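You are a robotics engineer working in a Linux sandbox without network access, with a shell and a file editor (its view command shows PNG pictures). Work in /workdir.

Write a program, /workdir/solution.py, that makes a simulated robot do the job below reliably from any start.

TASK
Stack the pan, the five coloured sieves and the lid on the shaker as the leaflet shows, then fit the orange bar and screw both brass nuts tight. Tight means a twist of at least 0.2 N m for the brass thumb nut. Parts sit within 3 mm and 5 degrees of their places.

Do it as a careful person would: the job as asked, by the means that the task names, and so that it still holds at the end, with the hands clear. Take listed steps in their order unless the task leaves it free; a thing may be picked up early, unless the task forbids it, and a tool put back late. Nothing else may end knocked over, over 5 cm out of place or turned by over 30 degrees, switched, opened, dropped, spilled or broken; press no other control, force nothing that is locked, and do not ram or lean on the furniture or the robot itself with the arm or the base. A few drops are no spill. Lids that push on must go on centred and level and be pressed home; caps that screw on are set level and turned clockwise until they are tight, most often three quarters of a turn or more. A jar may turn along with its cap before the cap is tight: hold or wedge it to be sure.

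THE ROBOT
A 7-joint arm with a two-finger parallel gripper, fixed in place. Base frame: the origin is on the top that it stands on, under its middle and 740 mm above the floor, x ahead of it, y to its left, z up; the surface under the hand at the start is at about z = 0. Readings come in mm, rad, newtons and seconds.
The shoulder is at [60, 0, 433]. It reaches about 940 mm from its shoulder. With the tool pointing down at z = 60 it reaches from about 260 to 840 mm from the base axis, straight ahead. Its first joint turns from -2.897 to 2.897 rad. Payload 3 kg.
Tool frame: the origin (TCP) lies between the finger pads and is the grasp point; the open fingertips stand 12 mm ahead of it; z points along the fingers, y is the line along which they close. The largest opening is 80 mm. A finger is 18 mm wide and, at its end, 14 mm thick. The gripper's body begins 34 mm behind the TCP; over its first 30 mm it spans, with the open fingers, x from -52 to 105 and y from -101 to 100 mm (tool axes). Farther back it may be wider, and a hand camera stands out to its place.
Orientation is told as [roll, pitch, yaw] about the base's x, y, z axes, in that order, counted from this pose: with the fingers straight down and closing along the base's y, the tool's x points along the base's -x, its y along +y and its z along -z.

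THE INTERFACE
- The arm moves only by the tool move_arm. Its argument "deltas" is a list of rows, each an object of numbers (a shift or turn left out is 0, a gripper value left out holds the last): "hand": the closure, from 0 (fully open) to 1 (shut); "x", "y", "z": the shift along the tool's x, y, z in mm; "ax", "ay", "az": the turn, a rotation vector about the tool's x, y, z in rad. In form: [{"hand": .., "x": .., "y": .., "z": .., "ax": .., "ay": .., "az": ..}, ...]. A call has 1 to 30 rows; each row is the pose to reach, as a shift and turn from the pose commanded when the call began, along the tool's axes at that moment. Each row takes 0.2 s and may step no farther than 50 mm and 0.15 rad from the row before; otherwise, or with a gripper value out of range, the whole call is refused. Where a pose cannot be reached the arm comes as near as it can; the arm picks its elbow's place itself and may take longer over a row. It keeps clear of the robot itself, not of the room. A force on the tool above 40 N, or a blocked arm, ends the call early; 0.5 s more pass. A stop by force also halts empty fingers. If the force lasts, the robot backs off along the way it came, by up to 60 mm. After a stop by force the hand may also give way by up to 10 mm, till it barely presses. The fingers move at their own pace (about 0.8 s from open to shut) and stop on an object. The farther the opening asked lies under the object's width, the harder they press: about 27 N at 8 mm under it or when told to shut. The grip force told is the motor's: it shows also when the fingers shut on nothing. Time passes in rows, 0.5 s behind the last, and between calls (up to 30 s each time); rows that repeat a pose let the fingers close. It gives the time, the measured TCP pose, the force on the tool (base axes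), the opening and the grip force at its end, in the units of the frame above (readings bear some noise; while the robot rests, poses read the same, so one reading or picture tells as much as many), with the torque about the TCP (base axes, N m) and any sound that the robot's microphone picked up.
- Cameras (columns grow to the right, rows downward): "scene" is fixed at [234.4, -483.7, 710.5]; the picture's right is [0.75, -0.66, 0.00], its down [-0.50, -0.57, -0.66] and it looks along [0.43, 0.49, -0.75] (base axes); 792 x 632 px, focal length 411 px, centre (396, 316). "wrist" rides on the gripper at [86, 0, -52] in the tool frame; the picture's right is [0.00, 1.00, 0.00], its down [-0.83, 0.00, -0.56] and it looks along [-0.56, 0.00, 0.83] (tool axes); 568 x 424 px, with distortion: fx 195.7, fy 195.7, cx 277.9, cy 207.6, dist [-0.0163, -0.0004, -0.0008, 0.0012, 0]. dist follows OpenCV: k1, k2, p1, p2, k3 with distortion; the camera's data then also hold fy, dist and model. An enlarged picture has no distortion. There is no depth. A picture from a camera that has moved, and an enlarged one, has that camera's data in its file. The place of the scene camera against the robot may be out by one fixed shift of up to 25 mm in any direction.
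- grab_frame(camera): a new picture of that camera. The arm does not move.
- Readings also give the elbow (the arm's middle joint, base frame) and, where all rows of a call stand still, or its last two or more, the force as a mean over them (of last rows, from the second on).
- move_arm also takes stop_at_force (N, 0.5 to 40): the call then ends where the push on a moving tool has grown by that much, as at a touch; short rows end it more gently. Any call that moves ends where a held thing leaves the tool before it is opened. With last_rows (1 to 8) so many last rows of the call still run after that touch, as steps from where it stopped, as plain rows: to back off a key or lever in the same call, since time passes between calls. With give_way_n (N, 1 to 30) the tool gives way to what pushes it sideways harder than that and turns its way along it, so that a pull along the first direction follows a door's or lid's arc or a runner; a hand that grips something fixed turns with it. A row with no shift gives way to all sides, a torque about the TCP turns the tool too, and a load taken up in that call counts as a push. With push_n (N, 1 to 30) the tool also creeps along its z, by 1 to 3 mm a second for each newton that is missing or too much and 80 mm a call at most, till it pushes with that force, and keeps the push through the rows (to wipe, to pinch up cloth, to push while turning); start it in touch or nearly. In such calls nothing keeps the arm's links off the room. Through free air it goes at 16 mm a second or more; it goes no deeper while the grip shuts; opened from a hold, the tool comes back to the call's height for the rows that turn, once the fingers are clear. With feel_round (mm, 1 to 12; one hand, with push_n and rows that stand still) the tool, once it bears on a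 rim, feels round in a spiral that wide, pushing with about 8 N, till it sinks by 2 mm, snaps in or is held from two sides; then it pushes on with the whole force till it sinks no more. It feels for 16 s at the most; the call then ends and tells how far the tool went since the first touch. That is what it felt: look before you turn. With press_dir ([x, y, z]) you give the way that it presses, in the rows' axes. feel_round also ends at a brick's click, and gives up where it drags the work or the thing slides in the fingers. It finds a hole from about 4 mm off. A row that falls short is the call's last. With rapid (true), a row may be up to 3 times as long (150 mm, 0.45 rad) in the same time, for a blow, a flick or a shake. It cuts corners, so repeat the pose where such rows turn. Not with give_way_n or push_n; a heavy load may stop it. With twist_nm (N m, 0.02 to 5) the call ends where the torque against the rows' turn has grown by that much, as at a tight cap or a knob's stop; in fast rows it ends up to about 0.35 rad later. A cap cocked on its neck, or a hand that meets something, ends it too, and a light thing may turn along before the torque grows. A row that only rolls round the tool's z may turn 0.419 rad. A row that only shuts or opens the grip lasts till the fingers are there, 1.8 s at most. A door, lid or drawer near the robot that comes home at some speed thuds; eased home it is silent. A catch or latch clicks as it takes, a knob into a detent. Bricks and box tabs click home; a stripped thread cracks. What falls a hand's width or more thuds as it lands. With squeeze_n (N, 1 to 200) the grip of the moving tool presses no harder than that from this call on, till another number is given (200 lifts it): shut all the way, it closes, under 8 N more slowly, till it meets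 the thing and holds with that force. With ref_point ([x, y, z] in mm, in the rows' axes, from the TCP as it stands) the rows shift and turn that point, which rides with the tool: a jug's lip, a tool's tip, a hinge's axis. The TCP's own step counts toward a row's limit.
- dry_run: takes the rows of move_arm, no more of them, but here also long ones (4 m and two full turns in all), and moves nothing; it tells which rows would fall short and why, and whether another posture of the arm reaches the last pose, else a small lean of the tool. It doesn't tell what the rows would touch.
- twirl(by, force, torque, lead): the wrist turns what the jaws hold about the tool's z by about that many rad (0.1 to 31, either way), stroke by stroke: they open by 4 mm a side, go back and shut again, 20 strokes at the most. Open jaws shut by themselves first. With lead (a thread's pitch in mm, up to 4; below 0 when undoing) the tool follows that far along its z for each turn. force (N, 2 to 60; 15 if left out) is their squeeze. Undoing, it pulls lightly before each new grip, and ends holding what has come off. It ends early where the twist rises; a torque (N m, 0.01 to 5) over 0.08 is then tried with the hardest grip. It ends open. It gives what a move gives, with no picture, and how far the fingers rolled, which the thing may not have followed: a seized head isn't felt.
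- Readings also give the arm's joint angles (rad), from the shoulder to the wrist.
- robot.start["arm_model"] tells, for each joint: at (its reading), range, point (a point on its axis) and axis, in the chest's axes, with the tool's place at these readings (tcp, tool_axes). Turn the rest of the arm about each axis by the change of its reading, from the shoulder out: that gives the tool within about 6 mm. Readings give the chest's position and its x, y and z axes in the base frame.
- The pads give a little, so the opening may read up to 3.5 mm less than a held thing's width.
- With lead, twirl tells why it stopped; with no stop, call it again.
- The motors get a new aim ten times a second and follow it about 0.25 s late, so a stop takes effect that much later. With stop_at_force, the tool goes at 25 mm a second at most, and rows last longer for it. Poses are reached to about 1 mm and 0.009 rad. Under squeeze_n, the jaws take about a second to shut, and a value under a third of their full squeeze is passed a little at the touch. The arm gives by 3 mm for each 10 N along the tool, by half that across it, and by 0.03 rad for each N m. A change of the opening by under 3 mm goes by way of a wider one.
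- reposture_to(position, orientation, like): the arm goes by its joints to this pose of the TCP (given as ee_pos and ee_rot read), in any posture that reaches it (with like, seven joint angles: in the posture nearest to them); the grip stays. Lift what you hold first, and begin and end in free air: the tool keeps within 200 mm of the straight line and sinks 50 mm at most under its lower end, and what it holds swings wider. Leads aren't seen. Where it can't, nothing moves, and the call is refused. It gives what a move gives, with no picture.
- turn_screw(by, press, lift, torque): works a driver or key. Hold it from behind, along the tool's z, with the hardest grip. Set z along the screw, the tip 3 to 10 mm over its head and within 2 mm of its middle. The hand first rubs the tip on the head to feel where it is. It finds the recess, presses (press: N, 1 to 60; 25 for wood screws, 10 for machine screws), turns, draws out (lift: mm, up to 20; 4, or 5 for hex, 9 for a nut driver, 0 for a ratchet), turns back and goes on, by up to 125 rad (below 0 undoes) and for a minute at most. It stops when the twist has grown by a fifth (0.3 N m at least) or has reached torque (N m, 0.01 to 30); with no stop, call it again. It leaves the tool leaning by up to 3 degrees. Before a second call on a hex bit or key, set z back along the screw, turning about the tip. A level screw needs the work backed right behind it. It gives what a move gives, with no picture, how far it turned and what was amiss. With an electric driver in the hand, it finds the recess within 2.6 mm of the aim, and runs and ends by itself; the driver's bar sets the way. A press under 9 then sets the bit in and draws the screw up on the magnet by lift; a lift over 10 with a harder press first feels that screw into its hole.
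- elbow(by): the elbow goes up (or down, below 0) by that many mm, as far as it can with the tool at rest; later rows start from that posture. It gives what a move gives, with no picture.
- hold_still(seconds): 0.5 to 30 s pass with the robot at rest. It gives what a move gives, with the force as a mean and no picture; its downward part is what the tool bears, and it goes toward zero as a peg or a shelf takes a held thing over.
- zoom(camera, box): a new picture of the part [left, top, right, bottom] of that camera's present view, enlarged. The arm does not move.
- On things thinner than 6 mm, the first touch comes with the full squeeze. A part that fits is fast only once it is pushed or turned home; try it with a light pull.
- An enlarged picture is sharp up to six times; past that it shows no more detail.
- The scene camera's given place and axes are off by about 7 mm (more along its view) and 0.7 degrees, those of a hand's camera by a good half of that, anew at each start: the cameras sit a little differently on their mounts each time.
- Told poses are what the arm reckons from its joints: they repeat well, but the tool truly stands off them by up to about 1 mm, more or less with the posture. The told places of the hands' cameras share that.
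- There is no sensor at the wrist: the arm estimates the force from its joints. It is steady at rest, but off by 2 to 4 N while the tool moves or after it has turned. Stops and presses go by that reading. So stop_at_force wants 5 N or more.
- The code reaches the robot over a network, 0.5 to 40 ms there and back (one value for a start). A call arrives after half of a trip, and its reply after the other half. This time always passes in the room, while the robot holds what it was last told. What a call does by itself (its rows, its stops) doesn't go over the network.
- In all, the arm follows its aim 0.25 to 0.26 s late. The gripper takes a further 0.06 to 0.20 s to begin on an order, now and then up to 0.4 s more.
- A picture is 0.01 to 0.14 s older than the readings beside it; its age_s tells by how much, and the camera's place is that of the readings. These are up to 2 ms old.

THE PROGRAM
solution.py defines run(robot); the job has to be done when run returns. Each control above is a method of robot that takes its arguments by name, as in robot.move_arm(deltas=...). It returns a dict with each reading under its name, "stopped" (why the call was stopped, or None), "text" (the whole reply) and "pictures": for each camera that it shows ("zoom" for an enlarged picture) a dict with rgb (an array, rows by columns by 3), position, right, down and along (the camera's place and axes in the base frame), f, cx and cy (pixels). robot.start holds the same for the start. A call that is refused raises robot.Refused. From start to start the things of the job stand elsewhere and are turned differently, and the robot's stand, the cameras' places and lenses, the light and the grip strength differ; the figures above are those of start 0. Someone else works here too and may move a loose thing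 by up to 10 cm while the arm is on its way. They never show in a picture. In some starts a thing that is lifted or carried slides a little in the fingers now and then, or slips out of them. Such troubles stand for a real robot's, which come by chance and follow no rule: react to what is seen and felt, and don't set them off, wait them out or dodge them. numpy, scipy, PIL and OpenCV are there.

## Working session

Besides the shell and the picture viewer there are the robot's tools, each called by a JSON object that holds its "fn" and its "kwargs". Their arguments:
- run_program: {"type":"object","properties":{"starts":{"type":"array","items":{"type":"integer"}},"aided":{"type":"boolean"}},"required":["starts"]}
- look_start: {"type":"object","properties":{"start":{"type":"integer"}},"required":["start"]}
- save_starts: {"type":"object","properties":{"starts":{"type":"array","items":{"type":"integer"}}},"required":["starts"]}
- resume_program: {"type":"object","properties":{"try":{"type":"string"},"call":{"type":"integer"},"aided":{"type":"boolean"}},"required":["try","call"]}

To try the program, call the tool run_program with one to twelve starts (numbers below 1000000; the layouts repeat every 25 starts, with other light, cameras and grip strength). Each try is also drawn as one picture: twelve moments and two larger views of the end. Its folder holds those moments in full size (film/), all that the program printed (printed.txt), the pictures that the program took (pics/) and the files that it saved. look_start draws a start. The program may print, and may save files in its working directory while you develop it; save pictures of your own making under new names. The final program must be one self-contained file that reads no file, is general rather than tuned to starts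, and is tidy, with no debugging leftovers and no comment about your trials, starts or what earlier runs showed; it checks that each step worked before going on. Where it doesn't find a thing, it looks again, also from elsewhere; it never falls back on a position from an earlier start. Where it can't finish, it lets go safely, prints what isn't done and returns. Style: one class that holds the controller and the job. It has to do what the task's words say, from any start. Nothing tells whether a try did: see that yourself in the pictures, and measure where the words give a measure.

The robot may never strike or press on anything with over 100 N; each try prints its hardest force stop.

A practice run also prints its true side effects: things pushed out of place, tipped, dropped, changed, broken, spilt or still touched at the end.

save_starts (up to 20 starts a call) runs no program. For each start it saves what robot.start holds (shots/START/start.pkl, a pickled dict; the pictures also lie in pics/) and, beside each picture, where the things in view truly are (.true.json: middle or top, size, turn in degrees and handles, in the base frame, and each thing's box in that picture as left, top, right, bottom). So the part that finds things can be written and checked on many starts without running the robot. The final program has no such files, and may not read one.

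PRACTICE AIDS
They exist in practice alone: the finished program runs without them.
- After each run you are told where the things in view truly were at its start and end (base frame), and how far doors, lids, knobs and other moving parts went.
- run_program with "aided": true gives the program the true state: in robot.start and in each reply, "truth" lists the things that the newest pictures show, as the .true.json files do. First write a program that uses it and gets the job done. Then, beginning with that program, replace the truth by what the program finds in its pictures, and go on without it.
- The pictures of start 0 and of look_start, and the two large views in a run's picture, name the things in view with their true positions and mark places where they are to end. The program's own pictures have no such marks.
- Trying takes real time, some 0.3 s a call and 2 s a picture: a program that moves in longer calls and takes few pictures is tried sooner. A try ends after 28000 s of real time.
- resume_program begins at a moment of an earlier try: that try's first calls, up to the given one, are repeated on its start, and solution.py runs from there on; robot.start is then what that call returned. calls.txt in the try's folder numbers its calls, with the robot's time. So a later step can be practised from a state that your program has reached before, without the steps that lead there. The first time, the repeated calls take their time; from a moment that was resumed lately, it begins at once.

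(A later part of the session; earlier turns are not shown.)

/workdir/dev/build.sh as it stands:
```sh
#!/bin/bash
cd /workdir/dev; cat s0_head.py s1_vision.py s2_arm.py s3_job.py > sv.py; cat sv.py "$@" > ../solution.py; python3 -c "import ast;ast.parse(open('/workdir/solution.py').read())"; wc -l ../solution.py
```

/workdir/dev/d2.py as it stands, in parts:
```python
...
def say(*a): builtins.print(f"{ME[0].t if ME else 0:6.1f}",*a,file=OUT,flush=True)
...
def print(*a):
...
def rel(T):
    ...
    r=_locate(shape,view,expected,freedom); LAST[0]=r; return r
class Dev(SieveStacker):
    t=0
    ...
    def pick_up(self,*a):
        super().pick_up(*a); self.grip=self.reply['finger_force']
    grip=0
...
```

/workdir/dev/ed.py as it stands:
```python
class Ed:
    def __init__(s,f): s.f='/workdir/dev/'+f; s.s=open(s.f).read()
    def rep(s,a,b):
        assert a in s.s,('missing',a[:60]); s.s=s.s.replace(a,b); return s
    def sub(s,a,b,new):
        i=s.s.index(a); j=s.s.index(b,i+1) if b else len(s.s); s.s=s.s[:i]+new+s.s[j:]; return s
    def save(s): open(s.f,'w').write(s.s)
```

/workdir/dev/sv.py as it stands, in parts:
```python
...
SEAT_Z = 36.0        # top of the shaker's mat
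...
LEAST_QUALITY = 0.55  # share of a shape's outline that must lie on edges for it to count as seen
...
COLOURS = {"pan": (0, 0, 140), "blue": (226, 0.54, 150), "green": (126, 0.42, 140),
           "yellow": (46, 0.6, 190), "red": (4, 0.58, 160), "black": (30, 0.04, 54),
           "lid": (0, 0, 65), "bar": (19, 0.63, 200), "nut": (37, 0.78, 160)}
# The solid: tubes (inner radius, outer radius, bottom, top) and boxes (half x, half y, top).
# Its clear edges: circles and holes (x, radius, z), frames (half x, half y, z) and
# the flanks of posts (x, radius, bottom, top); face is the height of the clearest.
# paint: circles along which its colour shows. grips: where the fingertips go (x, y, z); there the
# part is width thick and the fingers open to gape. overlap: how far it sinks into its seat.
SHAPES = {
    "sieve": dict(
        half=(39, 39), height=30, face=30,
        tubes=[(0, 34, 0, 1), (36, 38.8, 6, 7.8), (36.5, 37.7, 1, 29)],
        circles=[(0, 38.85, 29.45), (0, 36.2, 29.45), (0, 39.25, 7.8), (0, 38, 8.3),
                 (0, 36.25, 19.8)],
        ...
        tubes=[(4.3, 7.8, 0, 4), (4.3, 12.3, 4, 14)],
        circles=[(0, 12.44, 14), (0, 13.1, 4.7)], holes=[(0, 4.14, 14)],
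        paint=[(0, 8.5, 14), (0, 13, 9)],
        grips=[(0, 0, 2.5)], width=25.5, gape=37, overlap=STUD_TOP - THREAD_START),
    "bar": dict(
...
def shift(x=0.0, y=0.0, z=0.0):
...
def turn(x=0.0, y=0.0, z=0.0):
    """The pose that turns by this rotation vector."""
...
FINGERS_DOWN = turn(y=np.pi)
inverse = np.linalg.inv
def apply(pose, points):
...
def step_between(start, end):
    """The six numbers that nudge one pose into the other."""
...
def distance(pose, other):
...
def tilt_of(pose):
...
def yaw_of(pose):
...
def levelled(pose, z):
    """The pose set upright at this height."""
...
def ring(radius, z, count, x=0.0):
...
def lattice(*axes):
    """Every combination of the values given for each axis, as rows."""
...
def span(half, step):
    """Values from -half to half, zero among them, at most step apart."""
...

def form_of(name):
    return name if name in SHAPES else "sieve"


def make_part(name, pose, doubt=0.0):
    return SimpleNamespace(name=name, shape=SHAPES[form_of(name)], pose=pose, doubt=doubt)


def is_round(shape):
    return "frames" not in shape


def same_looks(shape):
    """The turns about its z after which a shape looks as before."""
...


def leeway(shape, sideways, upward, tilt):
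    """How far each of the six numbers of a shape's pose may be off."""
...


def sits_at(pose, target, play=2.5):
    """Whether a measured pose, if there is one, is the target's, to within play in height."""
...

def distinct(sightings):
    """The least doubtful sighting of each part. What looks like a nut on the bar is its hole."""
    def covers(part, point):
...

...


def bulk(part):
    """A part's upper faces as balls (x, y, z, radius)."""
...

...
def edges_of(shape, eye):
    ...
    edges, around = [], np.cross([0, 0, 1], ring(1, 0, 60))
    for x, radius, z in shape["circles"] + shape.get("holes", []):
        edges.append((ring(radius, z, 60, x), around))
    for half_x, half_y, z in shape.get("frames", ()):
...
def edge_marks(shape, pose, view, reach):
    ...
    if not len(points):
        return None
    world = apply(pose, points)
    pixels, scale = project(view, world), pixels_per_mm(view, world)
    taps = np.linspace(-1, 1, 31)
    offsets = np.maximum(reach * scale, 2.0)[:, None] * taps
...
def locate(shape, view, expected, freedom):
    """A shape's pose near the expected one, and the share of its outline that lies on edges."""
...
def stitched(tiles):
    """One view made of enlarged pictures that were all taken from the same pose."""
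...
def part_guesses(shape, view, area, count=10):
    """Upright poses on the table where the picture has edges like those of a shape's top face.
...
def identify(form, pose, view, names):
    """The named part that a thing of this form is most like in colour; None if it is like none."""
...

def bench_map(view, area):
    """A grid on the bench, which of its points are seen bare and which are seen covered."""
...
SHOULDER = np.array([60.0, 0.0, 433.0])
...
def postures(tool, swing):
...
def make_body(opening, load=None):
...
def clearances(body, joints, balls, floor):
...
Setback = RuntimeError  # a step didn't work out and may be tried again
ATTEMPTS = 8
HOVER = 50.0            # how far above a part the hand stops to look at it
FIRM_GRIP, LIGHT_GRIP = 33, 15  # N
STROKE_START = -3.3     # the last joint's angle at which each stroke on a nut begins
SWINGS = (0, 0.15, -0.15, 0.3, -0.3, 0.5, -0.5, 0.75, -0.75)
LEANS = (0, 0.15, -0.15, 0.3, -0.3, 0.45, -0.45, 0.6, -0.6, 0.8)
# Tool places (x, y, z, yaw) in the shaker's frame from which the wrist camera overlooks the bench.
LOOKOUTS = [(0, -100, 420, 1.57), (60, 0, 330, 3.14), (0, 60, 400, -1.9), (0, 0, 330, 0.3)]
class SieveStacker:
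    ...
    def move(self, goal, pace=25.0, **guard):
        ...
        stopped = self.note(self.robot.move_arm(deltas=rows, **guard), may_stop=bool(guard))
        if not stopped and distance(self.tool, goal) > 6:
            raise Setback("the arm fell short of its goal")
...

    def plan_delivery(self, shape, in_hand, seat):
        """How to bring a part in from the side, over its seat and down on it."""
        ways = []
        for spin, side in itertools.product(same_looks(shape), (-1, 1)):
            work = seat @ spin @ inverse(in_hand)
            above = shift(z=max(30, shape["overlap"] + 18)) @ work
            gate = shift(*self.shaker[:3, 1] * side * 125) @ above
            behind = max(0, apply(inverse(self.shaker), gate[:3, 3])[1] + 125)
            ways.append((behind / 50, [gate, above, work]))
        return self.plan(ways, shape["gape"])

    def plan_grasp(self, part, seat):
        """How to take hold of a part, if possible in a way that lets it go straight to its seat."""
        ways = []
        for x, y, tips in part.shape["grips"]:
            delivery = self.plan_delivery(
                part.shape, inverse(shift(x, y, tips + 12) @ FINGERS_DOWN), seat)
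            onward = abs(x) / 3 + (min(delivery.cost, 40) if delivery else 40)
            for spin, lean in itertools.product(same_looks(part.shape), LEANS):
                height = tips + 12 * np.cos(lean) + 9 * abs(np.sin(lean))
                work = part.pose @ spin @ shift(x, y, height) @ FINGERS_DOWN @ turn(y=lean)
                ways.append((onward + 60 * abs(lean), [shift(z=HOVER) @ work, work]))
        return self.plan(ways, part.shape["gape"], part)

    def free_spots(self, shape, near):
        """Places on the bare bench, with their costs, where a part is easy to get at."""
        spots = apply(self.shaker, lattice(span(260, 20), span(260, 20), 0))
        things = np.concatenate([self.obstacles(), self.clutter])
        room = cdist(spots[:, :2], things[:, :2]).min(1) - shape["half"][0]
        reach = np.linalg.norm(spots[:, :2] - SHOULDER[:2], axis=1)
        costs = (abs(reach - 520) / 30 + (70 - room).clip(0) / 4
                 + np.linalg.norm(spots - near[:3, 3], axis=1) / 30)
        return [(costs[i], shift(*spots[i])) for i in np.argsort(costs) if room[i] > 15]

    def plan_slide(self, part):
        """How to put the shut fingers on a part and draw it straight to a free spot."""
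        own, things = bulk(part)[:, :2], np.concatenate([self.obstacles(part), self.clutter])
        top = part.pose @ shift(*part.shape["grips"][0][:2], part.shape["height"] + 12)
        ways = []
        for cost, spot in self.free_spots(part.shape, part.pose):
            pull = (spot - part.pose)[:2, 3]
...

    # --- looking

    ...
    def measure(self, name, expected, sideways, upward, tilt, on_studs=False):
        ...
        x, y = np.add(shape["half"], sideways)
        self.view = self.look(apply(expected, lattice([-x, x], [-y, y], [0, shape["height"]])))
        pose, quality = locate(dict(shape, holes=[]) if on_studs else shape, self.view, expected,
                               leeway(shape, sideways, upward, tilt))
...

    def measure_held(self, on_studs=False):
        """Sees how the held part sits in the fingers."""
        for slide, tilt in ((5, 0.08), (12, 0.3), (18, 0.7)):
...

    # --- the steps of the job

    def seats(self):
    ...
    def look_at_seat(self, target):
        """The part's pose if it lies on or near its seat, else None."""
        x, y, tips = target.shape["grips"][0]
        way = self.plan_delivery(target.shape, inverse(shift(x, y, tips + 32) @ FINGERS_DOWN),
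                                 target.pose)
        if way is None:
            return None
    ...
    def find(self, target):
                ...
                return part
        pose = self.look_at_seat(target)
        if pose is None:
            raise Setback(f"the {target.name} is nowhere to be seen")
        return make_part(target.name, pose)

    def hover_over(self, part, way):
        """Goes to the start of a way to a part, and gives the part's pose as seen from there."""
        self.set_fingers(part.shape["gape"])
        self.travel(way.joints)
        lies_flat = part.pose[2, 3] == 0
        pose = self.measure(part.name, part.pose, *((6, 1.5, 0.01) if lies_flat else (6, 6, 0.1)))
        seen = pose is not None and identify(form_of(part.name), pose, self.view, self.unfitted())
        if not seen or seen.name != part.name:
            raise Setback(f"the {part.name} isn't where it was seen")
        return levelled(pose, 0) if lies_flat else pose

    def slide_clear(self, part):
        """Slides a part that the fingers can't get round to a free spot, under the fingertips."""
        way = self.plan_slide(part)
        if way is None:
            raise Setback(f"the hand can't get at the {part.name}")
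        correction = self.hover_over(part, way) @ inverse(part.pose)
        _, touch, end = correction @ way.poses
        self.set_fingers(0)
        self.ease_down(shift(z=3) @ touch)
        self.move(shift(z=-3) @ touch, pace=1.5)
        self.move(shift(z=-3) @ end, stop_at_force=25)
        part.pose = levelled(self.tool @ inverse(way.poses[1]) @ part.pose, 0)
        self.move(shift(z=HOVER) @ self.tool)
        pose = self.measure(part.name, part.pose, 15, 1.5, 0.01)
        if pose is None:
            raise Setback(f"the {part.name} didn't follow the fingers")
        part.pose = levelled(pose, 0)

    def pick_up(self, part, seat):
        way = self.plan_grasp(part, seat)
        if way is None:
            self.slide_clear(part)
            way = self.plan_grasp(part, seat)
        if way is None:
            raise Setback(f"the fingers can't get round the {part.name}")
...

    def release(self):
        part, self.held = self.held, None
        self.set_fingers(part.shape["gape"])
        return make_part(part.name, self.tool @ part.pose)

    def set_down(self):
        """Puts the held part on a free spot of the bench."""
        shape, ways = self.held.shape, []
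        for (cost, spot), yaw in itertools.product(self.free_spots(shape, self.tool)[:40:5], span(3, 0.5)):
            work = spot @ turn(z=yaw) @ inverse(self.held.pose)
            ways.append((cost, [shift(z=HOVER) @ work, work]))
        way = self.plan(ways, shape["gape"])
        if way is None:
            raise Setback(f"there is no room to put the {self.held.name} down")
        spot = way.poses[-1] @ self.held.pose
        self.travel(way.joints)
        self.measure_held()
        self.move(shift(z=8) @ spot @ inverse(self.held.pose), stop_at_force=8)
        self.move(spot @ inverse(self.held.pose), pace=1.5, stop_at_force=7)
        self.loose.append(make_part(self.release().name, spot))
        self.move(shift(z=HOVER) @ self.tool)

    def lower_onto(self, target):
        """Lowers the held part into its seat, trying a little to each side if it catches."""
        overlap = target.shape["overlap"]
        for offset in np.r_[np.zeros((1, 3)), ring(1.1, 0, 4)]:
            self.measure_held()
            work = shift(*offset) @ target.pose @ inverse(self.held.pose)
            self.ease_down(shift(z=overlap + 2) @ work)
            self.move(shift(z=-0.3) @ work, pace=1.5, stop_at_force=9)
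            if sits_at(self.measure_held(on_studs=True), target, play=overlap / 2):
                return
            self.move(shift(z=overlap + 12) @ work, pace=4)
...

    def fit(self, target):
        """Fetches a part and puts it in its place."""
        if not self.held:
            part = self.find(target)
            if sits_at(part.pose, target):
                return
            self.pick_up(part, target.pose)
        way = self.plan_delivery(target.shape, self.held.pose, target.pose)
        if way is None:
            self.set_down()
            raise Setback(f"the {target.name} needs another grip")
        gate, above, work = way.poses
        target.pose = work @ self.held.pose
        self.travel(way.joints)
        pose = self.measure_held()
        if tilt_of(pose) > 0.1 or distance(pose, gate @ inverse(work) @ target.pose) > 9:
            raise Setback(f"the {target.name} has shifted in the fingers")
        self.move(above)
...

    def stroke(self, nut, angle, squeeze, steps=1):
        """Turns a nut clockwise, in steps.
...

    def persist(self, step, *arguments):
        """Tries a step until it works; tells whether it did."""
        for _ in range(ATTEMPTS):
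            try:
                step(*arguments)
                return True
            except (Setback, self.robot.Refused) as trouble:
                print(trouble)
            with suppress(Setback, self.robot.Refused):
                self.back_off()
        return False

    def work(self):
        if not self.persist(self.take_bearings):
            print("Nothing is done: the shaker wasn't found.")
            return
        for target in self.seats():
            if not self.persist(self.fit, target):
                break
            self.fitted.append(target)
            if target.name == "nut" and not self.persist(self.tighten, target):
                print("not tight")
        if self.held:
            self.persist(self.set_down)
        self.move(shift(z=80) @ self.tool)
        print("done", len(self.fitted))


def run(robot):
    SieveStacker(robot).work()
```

View /workdir/dev/a.png

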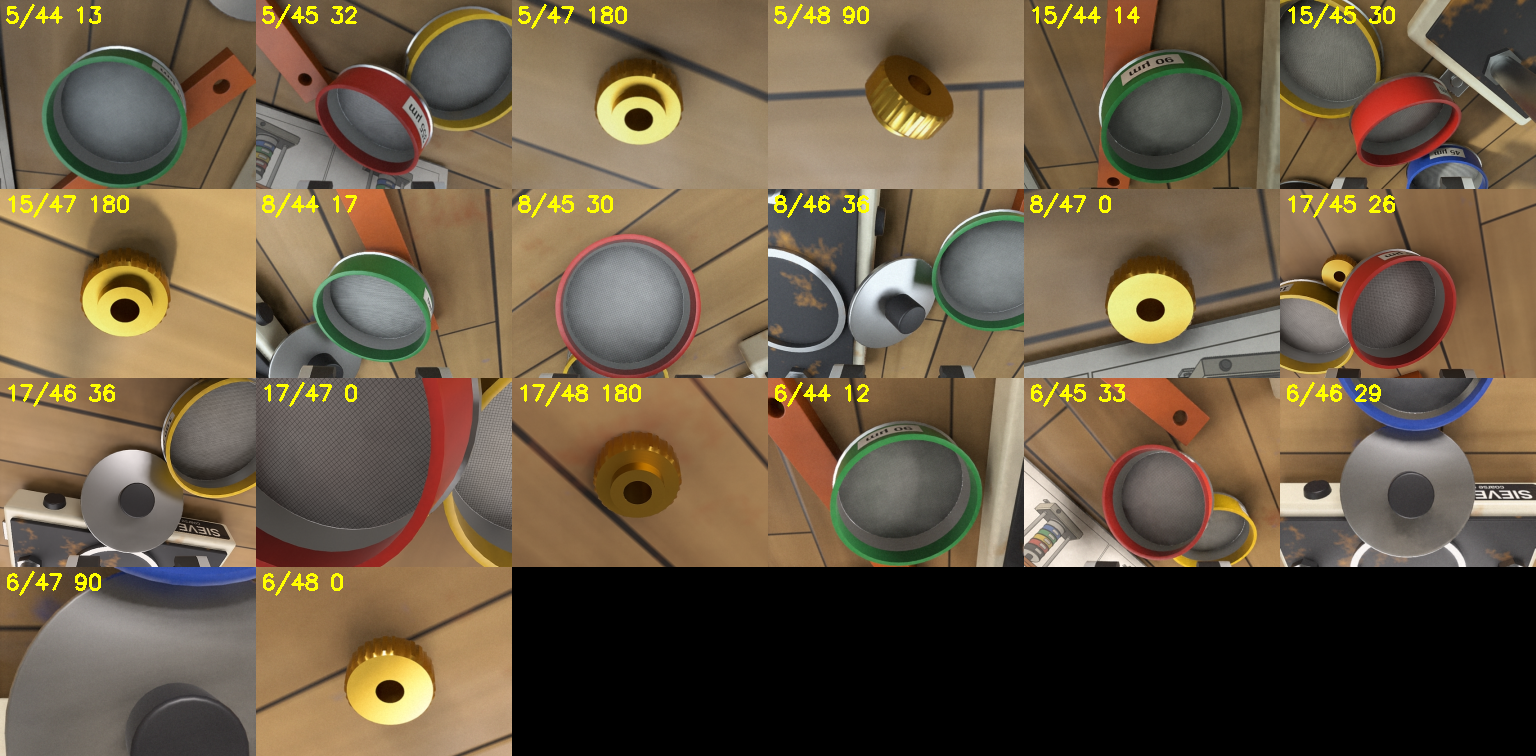

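```bash
cd /workdir/dev && python3 - <<'EOF'
from ed import Ed
e=Ed('s0_head.py')
e.rep('''        circles=[(0, 12.44, 14), (0, 13.1, 4.7)], holes=[(0, 4.14, 14)],
        paint=[(0, 8.5, 14), (0, 13, 9)],
''','''        circles=[(0, 12.44, 14), (0, 13.1, 4.7), (0, 7.9, 0), (0, 4.14, 0)], holes=[(0, 4.14, 14)],
        paint=[(0, 8.5, 14), (0, 13, 9), (0, 10.5, 4)],
''')
e.sub('def make_part(','def is_round(','''def make_part(name, pose, doubt=0.0, rest=UPRIGHT):
    return SimpleNamespace(name=name, shape=SHAPES[form_of(name)], pose=pose, doubt=doubt,
                           rest=rest)


def footing(part):
    """The pose of the surface that a part rests on."""
    return part.pose @ inverse(part.rest)


''')
e.rep('''def form_of(name):''','''# How a part may rest on a surface. Only the nut is apt to tumble.
UPRIGHT = np.eye(4)
ON_ITS_SIDE = shift(z=13.5) @ turn(y=np.pi / 2) @ shift(z=-9)
UPSIDE_DOWN = shift(z=14) @ turn(y=np.pi)


def form_of(name):''').save()
Ed('s1_vision.py').rep('''def bench_map(''','''def find_fallen(name, view, guess):
    """A part that shows about where it would at the guess, but may lie on things or have tumbled."""
    shape, nut = SHAPES[form_of(name)], name == "nut"
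    lies = [(shift(z=z), UPRIGHT) for z in ((0, SEAT_Z) if nut else (0, 12, 24, 36))]
    if nut:
        lies += [(lie, UPSIDE_DOWN) for lie, _ in lies]
        lies += [(turn(z=yaw), ON_ITS_SIDE) for yaw in np.arange(12) * np.pi / 6]
    else:
        slopes = [turn(*axis) for axis in np.r_[ring(0.25, 0, 6), ring(0.55, 0, 10)]]
        lies += [(shift(z=np.hypot(*lie[2, :2] * shape["half"])) @ lie, UPRIGHT) for lie in slopes]
    ray, found = apply(guess, [0, 0, shape["face"]]) - view.eye, []
    for lie, rest in lies:
        pose = turn(z=yaw_of(guess)) @ lie @ rest
        face = apply(pose, [0, 0, 9 if nut else shape["face"]])
        pose = shift(*view.eye + ray * (face - view.eye)[2] / ray[2] - face) @ pose
        freedom = (6, 6, 1.5, 0.02, 0.02, 0.3) if nut else leeway(shape, 12, 7, 0.18)
        freedom = (np.reshape(freedom, (2, 3)) @ abs(rest[:3, :3])).ravel()
        pose, quality = locate(shape, view, pose, freedom)
        found.append(make_part(name, pose, 1 - quality, rest))
    return sorted(found, key=lambda part: part.doubt)


def bench_map(''').save()
EOF
./build.sh; cat > t21.py <<'EOF'
from sv import *
from util import *
import time
def nm(t): return 'nut' if 'nut' in t['name'] else 'lid' if 'lid' in t['name'] else t['name'].split()[0]
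R={id(UPRIGHT):'U',id(ON_ITS_SIDE):'S',id(UPSIDE_DOWN):'D'}
for st in sys.argv[1:]:
    S,L=log('029_start'+st); pano=None
    for i,d in enumerate(L):
        if 'panorama' in d['tag'] and 'panorama' not in L[i+1]['tag'] and 'kind' in L[i+1]:
            pano=stitched([mkview(x) for x in L[i-5:i+1]]); G={f:part_guesses(SHAPES[f],pano,(S,520,380),40) for f in('sieve','lid','nut')}
        t=d.get('truth')
        if not t or t['centre'][2]<0 or 'black' in t['name'] or not(t['tilt']>3 or 'brass' in t['name']): continue
        v=mkview(d); n=nm(t); sh=SHAPES[form_of(n)]; c=np.array(t['centre'])
        ray=c-v.eye; g=shift(*(v.eye+ray*(sh['face']-v.eye[2])/ray[2])[:2]); rank=''
        if n not in('nut','lid'): ray=c+[0,0,13]-v.eye; g=shift(*(v.eye+ray*(sh['face']-v.eye[2])/ray[2])[:2])
        if d['kind']=='far':
            ds=[distance(g,x) for x in G[form_of(n)]]; k=[j for j,x in enumerate(ds) if x<(9 if n=='nut' else 20)]; rank=f"rank {k[:1]}/{len(ds)}"
            if k: g=G[form_of(n)][k[0]]
        t0=time.time(); F=find_fallen(n,v,g); p=F[0]
        oth=[f for f in F if f.rest is not p.rest or f.pose[:3,2]@p.pose[:3,2]<.97][0]
        idn=identify(form_of(n),p.pose,v,list(COLOURS))
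        print(st,i,d['kind'],n,t['tilt'],rank,'|',R[id(p.rest)],'q%.2f'%(1-p.doubt),'tilt %.0f'%np.degrees(tilt_of(p.pose)),(apply(p.pose,[0,0,sh['height']/2])-c).round(0),'2nd',R[id(oth.rest)],'%.2f'%(1-oth.doubt),idn and idn.name,'%.1fs'%(time.time()-t0))
EOF
(python3 t21.py 5 15 8 > /tmp/a.txt & python3 t21.py 17 6 > /tmp/b.txt; wait; cat /tmp/a.txt /tmp/b.txt)
```

```text
1402 ../solution.py
5 28 far green 13 rank [5]/40 | U q0.97 tilt 13 [-1.  3.  1.] 2nd U 0.47 green 2.2s
5 29 far red 32 rank [11]/40 | U q0.87 tilt 31 [-2.  3. -1.] 2nd U 0.37 red 2.1s
5 31 far nut 180 rank [0]/40 | D q0.64 tilt 179 [-0.  2. -0.] 2nd U 0.58 nut 1.3s
5 32 far nut 90 rank [10]/40 | S q0.62 tilt 88 [ 0.  2. -0.] 2nd S 0.53 nut 1.3s
5 39 far green 13 rank [3]/40 | U q0.98 tilt 13 [-0.  2.  0.] 2nd U 0.49 green 3.4s
5 40 far red 32 rank [12]/40 | U q0.99 tilt 31 [-1.  2. -0.] 2nd U 0.46 red 2.6s
5 42 far nut 180 rank [0]/40 | D q0.78 tilt 180 [0. 2. 0.] 2nd U 0.66 nut 1.5s
5 43 far nut 90 rank [4]/40 | S q0.74 tilt 90 [ 1.  2. -0.] 2nd S 0.54 nut 1.3s
5 44 near green 13  | U q0.97 tilt 13 [ 0. -0.  0.] 2nd U 0.44 green 3.7s
5 45 near red 32  | U q0.96 tilt 32 [ 0.  1. -1.] 2nd U 0.35 red 2.9s
5 47 near nut 180  | D q0.66 tilt 179 [ 0. -1.  1.] 2nd U 0.53 nut 2.2s
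5 48 near nut 90  | S q0.93 tilt 90 [-0. -1. -0.] 2nd S 0.37 nut 2.2s
15 28 far green 14 rank [7]/40 | U q0.96 tilt 14 [-0. -1.  1.] 2nd U 0.72 green 2.5s
15 29 far red 30 rank [5]/40 | U q0.90 tilt 30 [-0. -0. -1.] 2nd U 0.66 red 2.8s
15 32 far nut 180 rank [2]/40 | D q0.72 tilt 180 [-0. -1.  0.] 2nd U 0.65 nut 1.5s
15 39 far green 14 rank [1]/40 | U q0.96 tilt 14 [-0. -1. -0.] 2nd U 0.57 green 3.2s
15 40 far red 30 rank [11]/40 | U q0.66 tilt 30 [-0. -1.  0.] 2nd U 0.35 red 2.6s
15 43 far nut 180 rank [0]/40 | D q0.73 tilt 180 [-0. -1.  0.] 2nd U 0.57 nut 1.6s
15 44 near green 14  | U q1.00 tilt 14 [-0. -1.  0.] 2nd U 0.38 green 3.8s
15 45 near red 30  | U q0.86 tilt 30 [-0. -0. -0.] 2nd U 0.32 red 3.0s
15 47 near nut 180  | D q0.76 tilt 179 [ 0. -1.  1.] 2nd U 0.55 nut 2.0s
8 28 far green 17 rank [5]/40 | U q0.97 tilt 17 [-1. -1.  1.] 2nd U 0.75 green 2.7s
8 29 far red 30 rank [10]/40 | U q0.83 tilt 30 [-1. -0. -0.] 2nd U 0.41 red 2.4s
8 30 far lid 36 rank [0]/40 | U q0.78 tilt 36 [-1. -1.  0.] 2nd U 0.61 lid 2.6s
8 32 far nut 0 rank [0]/40 | U q0.97 tilt 0 [-1. -0. -0.] 2nd S 0.60 nut 1.3s
8 39 far green 17 rank [0]/40 | U q0.95 tilt 17 [-0. -0.  0.] 2nd U 0.72 green 2.6s
8 40 far red 30 rank [3]/40 | U q0.99 tilt 30 [-0.  0. -1.] 2nd U 0.47 red 2.6s
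8 41 far lid 36 rank [2]/40 | U q0.85 tilt 36 [-2. -0. -3.] 2nd U 0.43 lid 2.9s
8 43 far nut 0 rank [0]/40 | U q0.95 tilt 0 [-0. -0. -0.] 2nd S 0.45 nut 1.4s
8 44 near green 17  | U q0.98 tilt 17 [ 0. -0.  1.] 2nd U 0.42 green 3.3s
8 45 near red 30  | U q0.99 tilt 30 [-0. -0.  0.] 2nd U 0.56 red 3.8s
8 46 near lid 36  | U q0.78 tilt 36 [-0. -0. -1.] 2nd U 0.35 lid 3.2s
8 47 near nut 0  | U q0.94 tilt 0 [-0. -0.  0.] 2nd S 0.40 nut 2.3s
17 29 far red 26 rank [6]/40 | U q0.87 tilt 26 [ 0.  0. -1.] 2nd U 0.68 red 2.3s
17 30 far lid 36 rank [1]/40 | U q0.80 tilt 36 [0. 1. 2.] 2nd U 0.61 lid 2.9s
17 31 far nut 0 rank [3]/40 | U q0.77 tilt 2 [-0.  1. -0.] 2nd S 0.55 nut 1.8s
17 32 far nut 180 rank [2]/40 | U q0.77 tilt 1 [0. 1. 0.] 2nd D 0.74 nut 1.4s
17 40 far red 26 rank [2]/40 | U q0.96 tilt 26 [ 0. -0. -1.] 2nd U 0.36 red 2.8s
17 41 far lid 36 rank [2]/40 | U q0.92 tilt 37 [-1.  1. -2.] 2nd U 0.45 lid 3.0s
17 42 far nut 0 rank [1]/40 | U q0.87 tilt 0 [ 0.  1. -0.] 2nd S 0.54 nut 1.4s
17 43 far nut 180 rank [0]/40 | D q0.82 tilt 179 [ 1.  1. -0.] 2nd U 0.63 nut 1.5s
17 45 near red 26  | U q0.98 tilt 26 [ 0.  0. -0.] 2nd U 0.49 red 3.0s
17 46 near lid 36  | U q0.83 tilt 37 [0. 1. 0.] 2nd U 0.44 lid 3.3s
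17 47 near nut 0  | U q0.54 tilt 0 [-23.   5.  36.] 2nd S 0.53 None 2.4s
17 48 near nut 180  | D q0.74 tilt 180 [0. 2. 1.] 2nd U 0.50 nut 2.2s
6 28 far green 12 rank [4]/40 | U q0.90 tilt 12 [ 1. -1. -0.] 2nd U 0.59 green 2.4s
6 29 far red 33 rank [10]/40 | U q0.59 tilt 33 [-3. -2.  3.] 2nd U 0.43 red 2.2s
6 30 far lid 29 rank [0]/40 | U q0.73 tilt 29 [ 1. -1. -3.] 2nd U 0.58 lid 3.2s
6 31 far nut 90 rank []/40 | S q0.42 tilt 91 [4. 5. 0.] 2nd S 0.28 None 1.3s
6 32 far nut 0 rank [0]/40 | U q0.95 tilt 0 [ 1. -2. -0.] 2nd D 0.42 nut 1.5s
6 39 far green 12 rank [3]/40 | U q0.94 tilt 11 [ 0. -1. -1.] 2nd U 0.67 green 3.4s
6 40 far red 33 rank [4]/40 | U q0.92 tilt 33 [ 1. -2. -1.] 2nd U 0.53 red 2.9s
6 41 far lid 29 rank [1]/40 | U q0.82 tilt 29 [-0. -1. -2.] 2nd U 0.42 lid 3.3s
6 42 far nut 90 rank []/40 | S q0.15 tilt 90 [ 1. -5.  0.] 2nd S 0.14 None 1.3s
6 43 far nut 0 rank [3]/40 | U q0.76 tilt 0 [ 0. -2.  0.] 2nd D 0.60 nut 1.4s
6 44 near green 12  | U q0.99 tilt 11 [ 0.  0. -0.] 2nd U 0.43 green 4.1s
6 45 near red 33  | U q0.87 tilt 33 [ 1. -1.  0.] 2nd U 0.55 red 3.0s
6 46 near lid 29  | U q0.69 tilt 30 [ 1. -1. -2.] 2nd U 0.43 lid 3.7s
6 47 near nut 90  | S q0.18 tilt 89 [-9. -0.  0.] 2nd S 0.17 None 2.6s
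6 48 near nut 0  | U q0.90 tilt 0 [ 1. -0. -0.] 2nd S 0.51 nut 2.2s
```

```bash
cd /workdir/dev && python3 - <<'EOF'
from ed import Ed
e=Ed('s0_head.py')
e.rep('''        circles=[(0, 12.44, 14), (0, 13.1, 4.7), (0, 7.9, 0), (0, 4.14, 0)], holes=[(0, 4.14, 14)],
''','''        circles=[(0, 12.44, 14), (0, 13.1, 4.7)], holes=[(0, 4.14, 14)],
        underside=[(0, 4.14, 0), (0, 7.95, 0), (0, 12.44, 4), (0, 13.1, 13.3)],
''')
e.rep('''# Its clear edges: circles and holes (x, radius, z), frames (half x, half y, z) and
# the flanks of posts (x, radius, bottom, top); face is the height of the clearest.
''','''# Its clear edges: circles, holes and the underside's circles (x, radius, z), frames (half x,
# half y, z) and the flanks of posts (x, radius, bottom, top); face is the height of the clearest.
''')
e.sub('def same_looks(','def leeway(','''def same_looks(shape, rest=UPRIGHT):
    """The turns about the vertical after which a resting shape takes up the same room."""
    count = 24 if is_round(shape) and abs(rest[2, 2]) > 0.5 else 2
    return [turn(z=2 * np.pi * i / count) for i in range(count)]


''')
e.sub('def distinct(','def bulk(','''def covers(part, point, margin):
    """Whether a point lies over or under a part."""
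    (x, y, _), (length, width) = apply(inverse(part.pose), point), part.shape["half"]
    return np.hypot(max(abs(x) - length + width, 0), y) < width + margin


def distinct(sightings):
    """The least doubtful sighting of each part. What looks like a nut on the bar is its hole."""
    parts = []
    for part in sorted(sightings, key=lambda sighting: (sighting.name == "nut", sighting.doubt)):
        if not any(covers(other, part.pose[:3, 3], 9) for other in parts):
            parts.append(part)
    return parts


def fingertips_at(x, y, z, lean=0.0):
    """The tool pose, leaning about the line that the fingers close along, with their tips at z."""
    return shift(x, y, z + 12 * np.cos(lean) + 9 * abs(np.sin(lean))) @ FINGERS_DOWN @ turn(y=lean)


def approaches(part, x, y, z, cost):
    """The ways of bringing the fingertips down to a place at a part; squarely costs least."""
    base, ways = footing(part), []
    tips = lattice([-9, 9], np.array([-1, 1]) * (part.shape["gape"] / 2 + 14), 12)
    for spin, lean in itertools.product(same_looks(part.shape, part.rest), LEANS):
        hover, work = (base @ spin @ fingertips_at(x, y, z + above, lean) for above in (HOVER, 0))
        if apply(work, tips)[:, 2].min() > 1:
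            slant = tilt_of(inverse(part.pose) @ work @ FINGERS_DOWN)
            ways.append((cost + 60 * slant, [hover, work]))
    return ways


''')
e.rep('''UPSIDE_DOWN = shift(z=14) @ turn(y=np.pi)
''','''UPSIDE_DOWN = shift(z=14) @ turn(y=np.pi)
HOVER = 50.0  # how far above a part the hand stops to look at it
LEANS = (0, 0.15, -0.15, 0.3, -0.3, 0.45, -0.42, 0.6, 0.8)  # any more, and the hand meets the bench
''').save()

Ed('s1_vision.py').rep('''    for x, radius, z in shape["circles"] + shape.get("holes", []):
''','''    circles = shape["circles"] + shape.get("holes", [])
    for x, radius, z in circles if eye[2] > 0 else shape.get("underside", circles):
''').sub('def find_fallen(','def bench_map(','''def ways_to_lie(part):
    """A part as expected, then as it would lie, in the same line of sight, after a fall."""
    shape, lies = part.shape, []
    if part.name == "nut":
        for level in (shift(), shift(z=SEAT_Z)):
            lies += [(level, UPRIGHT), (level, UPSIDE_DOWN)]
            lies += [(level @ spin, ON_ITS_SIDE) for spin in same_looks(shape)[::2]]
    else:
        lies += [(shift(z=z), UPRIGHT) for z in (0, 12, 24, 36)]
        for slope in (turn(*axis) for axis in np.r_[ring(0.25, 0, 8), ring(0.55, 0, 12)]):
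            lies.append((shift(z=np.hypot(*slope[2, :2] * shape["half"])) @ slope, UPRIGHT))
    return [(turn(z=yaw_of(footing(part))) @ base @ rest, rest) for base, rest in lies]


def scrutinize(part, view):
    """How a part lies that shows about where expected: it may have tumbled or rest on things."""
    def tried(pose, rest, sideways, upward, tilt):
        yaw = leeway(part.shape, sideways, upward, tilt)[5] if abs(rest[2, 2]) > 0.5 else 0.3
        freedom = np.array([(sideways, sideways, upward), (tilt, tilt, yaw)]) @ abs(rest[:3, :3])
        pose, quality = locate(part.shape, view, pose, freedom.ravel())
        return make_part(part.name, pose, 1 - quality, rest)

    best = tried(part.pose, part.rest, 6, 3, 0.05)
    if best.doubt > 0.2:
        is_nut, others = part.name == "nut", []
        face = [0, 0, 9 if is_nut else part.shape["face"]]
        ray = apply(part.pose, face) - view.eye
        for pose, rest in ways_to_lie(part):
            point = apply(pose, face) - view.eye
            others.append(tried(shift(*ray * point[2] / ray[2] - point) @ pose, rest,
                                *((8, 1.5, 0.02) if is_nut else (12, 7, 0.18))))
        best = min([best] + [other for other in others if other.doubt < best.doubt - 0.06],
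                   key=lambda each: each.doubt)
    base = footing(best)
    if base[2, 3] < 3 and tilt_of(base) < 0.06:
        best.pose = levelled(base, 0) @ best.rest
    return best


''').rep('''"""A part as expected, then as it would lie, in the same line of sight, after a fall."""''','''"""The poses over the origin, each with its rest, in which a part may lie after a fall."""''').save()

e=Ed('s3_job.py')
e.rep("ATTEMPTS = 8\nHOVER = 50.0            # how far above a part the hand stops to look at it\n","ATTEMPTS = 12\n").rep("LEANS = (0, 0.15, -0.15, 0.3, -0.3, 0.45, -0.45, 0.6, -0.6, 0.8)\n","")
e.rep("distance(self.tool, goal) > 6","distance(self.tool, goal) > 12")
e.sub('    def plan_delivery(','    def free_spots(','''    def plan_delivery(self, shape, in_hand, seat):
        """How to bring a part in from the side, over its seat and down on it."""
        if tilt_of(in_hand @ FINGERS_DOWN) > 0.7:
            return None
        ways = []
        for spin, side in itertools.product(same_looks(shape), (-1, 1)):
            work = seat @ spin @ inverse(in_hand)
            above = shift(z=max(30, shape["overlap"] + 18)) @ work
            gate = shift(*self.shaker[:3, 1] * side * 125) @ above
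            behind = max(0, apply(inverse(self.shaker), gate[:3, 3])[1] + 125)
            ways.append((behind / 50, [gate, above, work]))
        return self.plan(ways, shape["gape"])

    def plan_grasp(self, part, seat):
        """How to take hold of a part, if possible in a way that lets it go straight to its seat."""
        ways = []
        for x, y, z in part.shape["grips"]:
            delivery = self.plan_delivery(part.shape, inverse(fingertips_at(x, y, z)), seat)
            onward = min(delivery.cost, 40) if delivery else 40
            ways += approaches(part, x, y, z, onward + abs(x) / 3)
        return self.plan(ways, part.shape["gape"], part)

    def plan_press(self, part):
        """How to put the shut fingers on top of a part."""
        (length, width), y = part.shape["half"], part.shape["grips"][0][1]
        return self.plan([way for x in span(length - width, 20) for way in approaches(
            part, x, y, part.shape["height"], abs(x) / 3)], 0, part)

    def plan_slide(self, part, touch):
        """A shift by which a hand at the touch pose can draw a part straight to a free spot."""
        own, things = bulk(part)[:, :2], np.concatenate([self.obstacles(part), self.clutter])
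        for _, spot in self.free_spots(part.shape, part.pose):
            pull = (spot - part.pose)[:2, 3]
            room = [(cdist(own + pull * share, things[:, :2]) - things[:, 3]).min()
                    for share in np.linspace(0, 1, int(np.hypot(*pull) / 15) + 2)]
            if (min(room) > min(room[0] - 1, 12)
                    and self.plan([(0, [touch, shift(*pull) @ touch])], 0, part)):
                return shift(*pull)
        return None

''')
e.sub('''    def plan_slide(self, part):''','    # --- looking','')
e.sub('    def measure_held(','    def measure_held(' if 0 else '        """Sees how the held','''    def examine(self, part):
        """A part as a new picture shows it, if it lies in any way about where expected."""
        x, y = np.add(part.shape["half"], 12)
        view = self.look(apply(footing(part), lattice([-x, x], [-y, y], [0, 30])))
        part = scrutinize(part, view)
        like = identify(form_of(part.name), part.pose, view, self.unfitted())
        return part if part.doubt < 1 - LEAST_QUALITY and like and like.name == part.name else None

    def measure_held(self, on_studs=False):
''')
e.rep('''        self.view = self.look(apply(expected, lattice([-x, x], [-y, y], [0, shape["height"]])))
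        pose, quality = locate(dict(shape, holes=[]) if on_studs else shape, self.view, expected,''','''        view = self.look(apply(expected, lattice([-x, x], [-y, y], [0, shape["height"]])))
        pose, quality = locate(dict(shape, holes=[]) if on_studs else shape, view, expected,''')
e.rep('''    # --- the steps of the job
''','''    def search(self, name):
        """Looks closely at all that might be a fallen part, and gives the likeliest, or None."""
        shape, found = SHAPES[form_of(name)], []
        for lookout in LOOKOUTS:
            if not self.visit(*lookout):
                continue
            for guess in part_guesses(shape, self.panorama(), (self.shaker, 520, 450), count=16):
                if not any(covers(other, guess[:3, 3], -5) for other in self.loose):
                    found += filter(None, [self.examine(make_part(name, guess))])
                if found and found[-1].doubt < 0.25:
                    return found[-1]
        return min(found, key=lambda part: part.doubt, default=None)

    # --- the steps of the job
''')
e.rep('''        x, y, tips = target.shape["grips"][0]
        way = self.plan_delivery(target.shape, inverse(shift(x, y, tips + 32) @ FINGERS_DOWN),
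                                 target.pose)
''','''        x, y, z = target.shape["grips"][0]
        way = self.plan_delivery(target.shape, inverse(fingertips_at(x, y, z + 20)), target.pose)
''').rep('''            return None
        self.travel(way.joints)
        self.move(way.poses[1], stop_at_force=8)''','''            return None
        self.set_fingers(target.shape["gape"])
        self.travel(way.joints)
        self.move(way.poses[1], stop_at_force=8)''')
e.sub('''        pose = self.look_at_seat(target)
''','    def release(','''        pose = self.look_at_seat(target)
        part = self.search(target.name) if pose is None else make_part(target.name, pose)
        if part is None:
            raise Setback(f"the {target.name} is nowhere to be seen")
        return part

    def approach(self, part, planner):
        """Hovers over a part, planning anew until it is seen to lie as was thought.

        Gives the tool's poses above the part and at it, or None if the planner finds no way.
        """
        for _ in range(3):
            way = planner(part)
            if way is None:
                return None
            self.set_fingers(part.shape["gape"])
            self.travel(way.joints)
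            seen, planned = self.examine(part), part.pose
            if seen is None:
                break
            vars(part).update(vars(seen))
            if (abs(step_between(planned, part.pose)) < [4, 4, 4, 0.04, 0.04, 0.04]).all():
                return list(part.pose @ inverse(planned) @ way.poses)
        self.shunned.append(way.joints)
        raise Setback(f"the {part.name} isn't where it was seen")

    def slide_clear(self, part):
        """Draws a part that the fingers can't get round to a free spot, under their tips."""
        poses = self.approach(part, self.plan_press)
        pull = poses and self.plan_slide(part, poses[1])
        if pull is None:
            raise Setback(f"the hand can't get at the {part.name}")
        press = shift(z=-2.5) @ poses[1]
        self.set_fingers(0)
        self.ease_down(shift(z=6) @ press)
        self.move(press, pace=1.5)
        if self.move(pull @ press, stop_at_force=25):
            raise Setback(f"the {part.name} caught on something")
        part.pose = pull @ part.pose
        self.move(shift(z=HOVER) @ self.tool)

    def pick_up(self, part, seat):
        """Takes a part in the hand, unless it first has to be drawn clear of other things."""
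        poses = self.approach(part, lambda seen: self.plan_grasp(seen, seat))
        if poses is None:
            self.slide_clear(part)
            return
        hover, work = poses
        near = shift(*(hover - work)[:3, 3] / 8) @ work
        if self.move(near, stop_at_force=8) or self.move(work, stop_at_force=8):
            raise Setback(f"the hand met something on its way to the {part.name}")
        self.set_fingers(0)
        if not max(0.5, part.shape["width"] - 4) < self.opening < part.shape["width"] + 4:
            raise Setback(f"the fingers didn't close on the {part.name}")
        self.loose = [other for other in self.loose if other is not part]
        self.held = make_part(part.name, inverse(self.tool) @ part.pose)
        self.move(hover)

''')
e.sub('    def release(','    def lower_onto(','''    def release(self):
        part, self.held = self.held, None
        self.set_fingers(part.shape["gape"])

    def set_down(self):
        """Puts the held part on a free spot of the bench, as nearly upright as the hand can."""
        part, ways = self.held, []
        lean = np.arctan2(part.pose[0, 2], -part.pose[2, 2])
        possible = np.clip(lean, min(LEANS), max(LEANS))

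        def hand():
            return inverse(part.pose) if abs(lean - possible) < 0.15 else fingertips_at(
                0, 0, 2, possible)

        spots = self.free_spots(part.shape, self.tool)[:40:5]
        for (cost, spot), yaw in itertools.product(spots, span(3, 0.5)):
            work = spot @ turn(z=yaw) @ hand()
            ways.append((cost, [shift(z=HOVER) @ work, work]))
        way = self.plan(ways, part.shape["gape"])
        if way is None:
            raise Setback(f"there is no room to put the {part.name} down")
        spot = levelled(way.poses[-1] @ inverse(hand()), 0)
        self.travel(way.joints)
        if lean == possible:
            self.measure_held()
        self.move(shift(z=8) @ spot @ hand(), stop_at_force=8)
        self.move(spot @ hand(), pace=1.5, stop_at_force=7)
        self.release()
        self.loose.insert(0, make_part(part.name, spot))
        self.move(shift(z=HOVER) @ self.tool)

''')
e.sub('    def fit(','        gate, above, work = way.poses','''    def deliver(self, target, way):
        """Takes the held part along a planned way to its seat and leaves it there."""
''')
e.rep('''    def stroke(''','''    def fit(self, target):
        """Fetches a part and puts it in its place, changing the grip on it if need be."""
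        for _ in range(5):
            if not self.held:
                part = self.find(target)
                if sits_at(part.pose, target):
                    return
                self.pick_up(part, target.pose)
            if self.held:
                way = self.plan_delivery(target.shape, self.held.pose, target.pose)
                if way:
                    self.deliver(target, way)
                    return
                self.set_down()
        raise Setback(f"no grip on the {target.name} lets it reach its place")

    def stroke(''')
e.sub('    def persist(','def run(robot)','''    def persist(self, step, *arguments):
        """Tries a step until it works; tells whether it did."""
        self.shunned = []
        for _ in range(ATTEMPTS):
            try:
                step(*arguments)
                return True
            except (Setback, self.robot.Refused) as trouble:
                print(f"Setback: {trouble}")
            with suppress(Setback, self.robot.Refused):
                self.back_off()
        return False

    def withdraw(self):
        """Puts down whatever is in the hand and takes the hand clear of everything."""
        if self.held:
            with suppress(Setback, self.robot.Refused):
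                self.set_down()
        if self.held:
            self.move(shift(z=12 - self.tool[2, 3]) @ self.tool, stop_at_force=7)
            self.release()
        self.move(shift(z=80) @ self.tool)

    def work(self):
        """Does as much of the job as can be done, and says what is left."""
        if not self.persist(self.take_bearings):
            print("Nothing is done: the shaker wasn't found.")
            return
        undone = []
        for target in self.seats():
            if not self.persist(self.fit, target):
                undone += [f"the {name} isn't fitted" for name in self.unfitted()]
                break
            self.fitted.append(target)
            if target.name == "nut" and not self.persist(self.tighten, target):
                undone.append("a nut isn't tight")
        self.persist(self.withdraw)
        print(f"Not done: {', '.join(undone)}." if undone else "The stack is built and clamped.")


''').save()
Ed('d2.py').rep("""    grip=0
""","""    grip=0
    def examine(self,part):
        r=super().examine(part); p=SC[0]; LOG[-1].update(name=part.name,expected=part.pose,pose=p.pose,quality=1-p.doubt)
        if r or sys._getframe(1).f_code.co_name!='search': say('  exam',len(LOG)-1,sys._getframe(1).f_code.co_name,part.name,f"q{1-p.doubt:.2f}",bool(r),rel(p.pose),'d',step_between(part.pose,p.pose)[:3].round(1))
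        return r
""").rep("class Dev(","""_scr=scrutinize; SC=[None]
def scrutinize(*a):
    SC[0]=_scr(*a); return SC[0]
class Dev(""").rep("super().pick_up(*a); self.grip=self.reply['finger_force']","super().pick_up(*a); self.grip=max(self.grip,self.reply['finger_force'])").save()
EOF
cat > e11.py <<'EOF'
# test harness: mess parts up, then do the job
class Mess(Dev):
    def fit(s,target):
        todo=s.__dict__.setdefault('todo',['green','red','lid','nut','nut','bar'])
        rng=s.__dict__.setdefault('rng',np.random.default_rng(int(abs(s.mount[0,3])*1000)))
        name=target.name
        if name in todo and not hasattr(target,'messed'):
            target.messed=1; todo.remove(name)
            def go(T):
                w=s.plan([(0,[T(y)]) for y in span(3,.5)],s.opening)
                if w: s.travel(w.joints)
            s.pick_up(s.find(target),target.pose)
            if s.held:
                if name=='nut':
                    spot=s.free_spots(SHAPES['sieve'],s.shaker@shift(rng.uniform(-100,200),100))[0][1]
                    go(lambda y:shift(z=62)@spot@turn(z=y)@FINGERS_DOWN@turn(y=1.3))
                else:
                    a=rng.uniform(0,6.3); r=rng.uniform(15,55); where={'green':'bar','red':'black'}.get(name)
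                    o=[p for p in s.loose if p.name==where]
                    P=o[0].pose@shift(r*np.cos(a),r*np.sin(a)*(.6 if where=='bar' else 1),70) if o else s.shaker@shift(60,-72,60) if name=='lid' else s.shaker@shift(50,-110,60)@turn(z=1.5)
                    go(lambda y:P@turn(z=y if name!='bar' else np.pi*(y>0))@inverse(s.held.pose))
                s.release(); s.move(shift(z=30)@s.tool); raise Setback('TEST '+name+' slipped')
        return super().fit(target)
Dev=Mess
EOF
./build.sh d2.py; python3 -m pyflakes sv.py; cat > t22.py <<'EOF'
from t13 import *
for pat,name,P in (('028_start19','bar',None),('028_start2','nut',(70.1,69.4)),('026_start12','bar',None)):
    s=restore(pat); s.drift=np.zeros(2); s.set_shaker(s.shaker)
    pose={'028_start19':shift(468,-287)@turn(z=np.radians(133)),'028_start2':shift(569,-180),'026_start12':shift(48,528)@turn(z=np.radians(26))}[pat]
    p=make_part(name,pose); s.loose=[p]; t=time.time()
    w=s.plan_grasp(p,s.seats()[len(s.fitted)].pose); print(pat,len(s.fitted),'grasp',w and (w.cost,apply(inverse(s.shaker),w.poses[1][:3,3]),tilt_of(w.poses[1])),time.time()-t)
    w=s.plan_press(p); print('  press',w and (w.cost,apply(inverse(p.pose),w.poses[1][:3,3]),tilt_of(w.poses[1])),time.time()-t)
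    if w: r=s.plan_slide(p,w.poses[1]); print('  pull',None if r is None else r[:3,3]@s.shaker[:3,:3],time.time()-t)
EOF
python3 t22.py
```

```text
1569 ../solution.py
028_start19 7 grasp None 1.0374410152435303
  press (np.float64(67.37427781811601), array([-78.  ,   0.  ,  26.12]), np.float64(2.8415926535897933)) 2.8877108097076416
  pull [  16.3  -182.91    0.  ] 3.0316686630249023
028_start2 9 grasp (np.float64(44.937499198645796), array([69.36, 70.05, 16.62]), np.float64(2.8415926535897933)) 2.2724008560180664
  press (np.float64(41.28125238629161), array([ 0.  ,  0.  , 28.12]), np.float64(2.8415926535897933)) 4.023895740509033
  pull [-69.36  49.95   0.  ] 4.134881019592285
026_start12 7 grasp None 0.675663948059082
  press None 2.163033962249756
python3.13: No module named pyflakes
```

```bash
cd /workdir/dev && cat > t23.py <<'EOF'
from t13 import *
s=restore('026_start12'); s.drift=np.zeros(2); s.set_shaker(s.shaker)
p=make_part('bar',shift(48,528)@turn(z=np.radians(26))); s.loose=[p]
print(apply(inverse(s.shaker),SHOULDER), apply(inverse(s.shaker)@p.pose,[[-90,0,0],[90,0,0]]))
body,balls=make_body(0),s.obstacles(p); R=[]
for x in (-78,-40,0,40,78):
  for c,(h,w) in approaches(p,x,0,12,0):
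    for sw in np.arange(-1.5,1.51,.15):
        for q in postures(w,sw):
            g=clearances(body,q,balls,0); R.append((g.min().round(1),g.argmin(),x,round(c/60,2),round(sw,2),q))
for r in sorted(R,key=lambda r:-r[0])[:14]: print(*r)
print(len(R))
EOF
python3 t23.py
```

```text
[-418.07 -246.    433.  ] [[-137.1   164.32    0.  ]
 [  32.92  105.22    0.  ]]
2.2 4 -40 0.45 0.9 [ 1.75  0.85 -0.22  2.03 -1.23  0.26 -0.79]
0.8 4 -40 0.15 -0.15 [ 1.82  0.85 -0.22  2.11  0.2   0.14 -2.11]
0.8 4 40 0.15 -0.15 [ 1.82  0.85 -0.22  2.11  0.2   0.14  1.03]
-2.1 10 0 0.42 -0.6 [ 1.89  0.9  -0.36  1.92  0.99  0.83 -2.82]
-2.1 10 0 0.42 -0.45 [ 1.59  0.85 -0.06  1.95  0.7   0.67 -2.67]
-2.1 10 0 0.42 -0.3 [ 1.38  0.85  0.14  1.98  0.46  0.59 -2.52]
-2.7 4 0 0.3 -0.45 [ 1.65  0.83 -0.08  2.01  0.68  0.54 -2.62]
-2.7 4 0 0.3 -0.3 [ 1.47  0.82  0.09  2.03  0.44  0.48 -2.47]
-2.7 4 0 0.3 -0.15 [ 1.32  0.84  0.22  2.04  0.22  0.44 -2.32]
-2.8 9 0 0.3 -0.45 [ 1.65  0.83 -0.08  2.01  0.68  0.54  0.52]
-2.8 9 0 0.3 -0.3 [1.47 0.82 0.09 2.03 0.44 0.48 0.67]
-2.8 9 0 0.3 -0.15 [1.32 0.84 0.22 2.04 0.22 0.44 0.82]
-3.6 11 -40 0.3 0.6 [ 1.74  0.84 -0.23  2.08 -0.78  0.14 -1.23]
-3.6 11 40 0.3 0.6 [ 1.74  0.84 -0.23  2.08 -0.78  0.14  1.91]
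934
```

```bash
cd /workdir/dev && python3 - <<'EOF'
from ed import Ed
Ed('s0_head.py').sub('def approaches(','        if apply(work, tips)','''def approaches(part, places, cost):
    """The ways of bringing the fingertips down to some places at a part; squarely costs least."""
    base, ways = footing(part), []
    tips = lattice([-9, 9], np.array([-1, 1]) * (part.shape["gape"] / 2 + 14), 12)
    for place, lean in itertools.product(places, LEANS):
        hover, work = (base @ place @ fingertips_at(0, 0, z, lean) for z in (HOVER, 0))
''').save()
Ed('s3_job.py').rep('''            ways += approaches(part, x, y, z, onward + abs(x) / 3)
''','''            places = [spin @ shift(x, y, z) for spin in same_looks(part.shape, part.rest)]
            ways += approaches(part, places, onward + abs(x) / 3)
''').sub('''        (length, width), y = part.shape["half"], part''','''    def plan_slide''','''        (length, width), y, ways = part.shape["half"], part.shape["grips"][0][1], []
        for x in span(length - width, 40):
            places = [shift(x, y, part.shape["height"]) @ turn(z=yaw) for yaw in span(3, 0.3)]
            ways += approaches(part, places, abs(x) / 3)
        return self.plan(ways, 0, part)

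''').save()
EOF
./build.sh d2.py; python3 t22.py
```

```text
1572 ../solution.py
028_start19 7 grasp None 0.7578139305114746
  press (np.float64(30.935281624019968), array([-39.,   0.,  24.]), np.float64(3.141592653589793)) 4.374746561050415
  pull [  16.3  -182.91    0.  ] 4.576863527297974
028_start2 9 grasp (np.float64(44.937499198645796), array([69.36, 70.05, 16.62]), np.float64(2.8415926535897933)) 2.1394238471984863
  press (np.float64(40.95691270246975), array([ 0.  ,  0.  , 28.12]), np.float64(2.841592653589793)) 3.5501577854156494
  pull [-69.36  49.95   0.  ] 3.6504299640655518
026_start12 7 grasp None 0.6447920799255371
  press (np.float64(4.611563035438514), array([ 0.,  0., 24.]), np.float64(3.141592653589793)) 0.9077284336090088
  pull None 5.104392766952515
```

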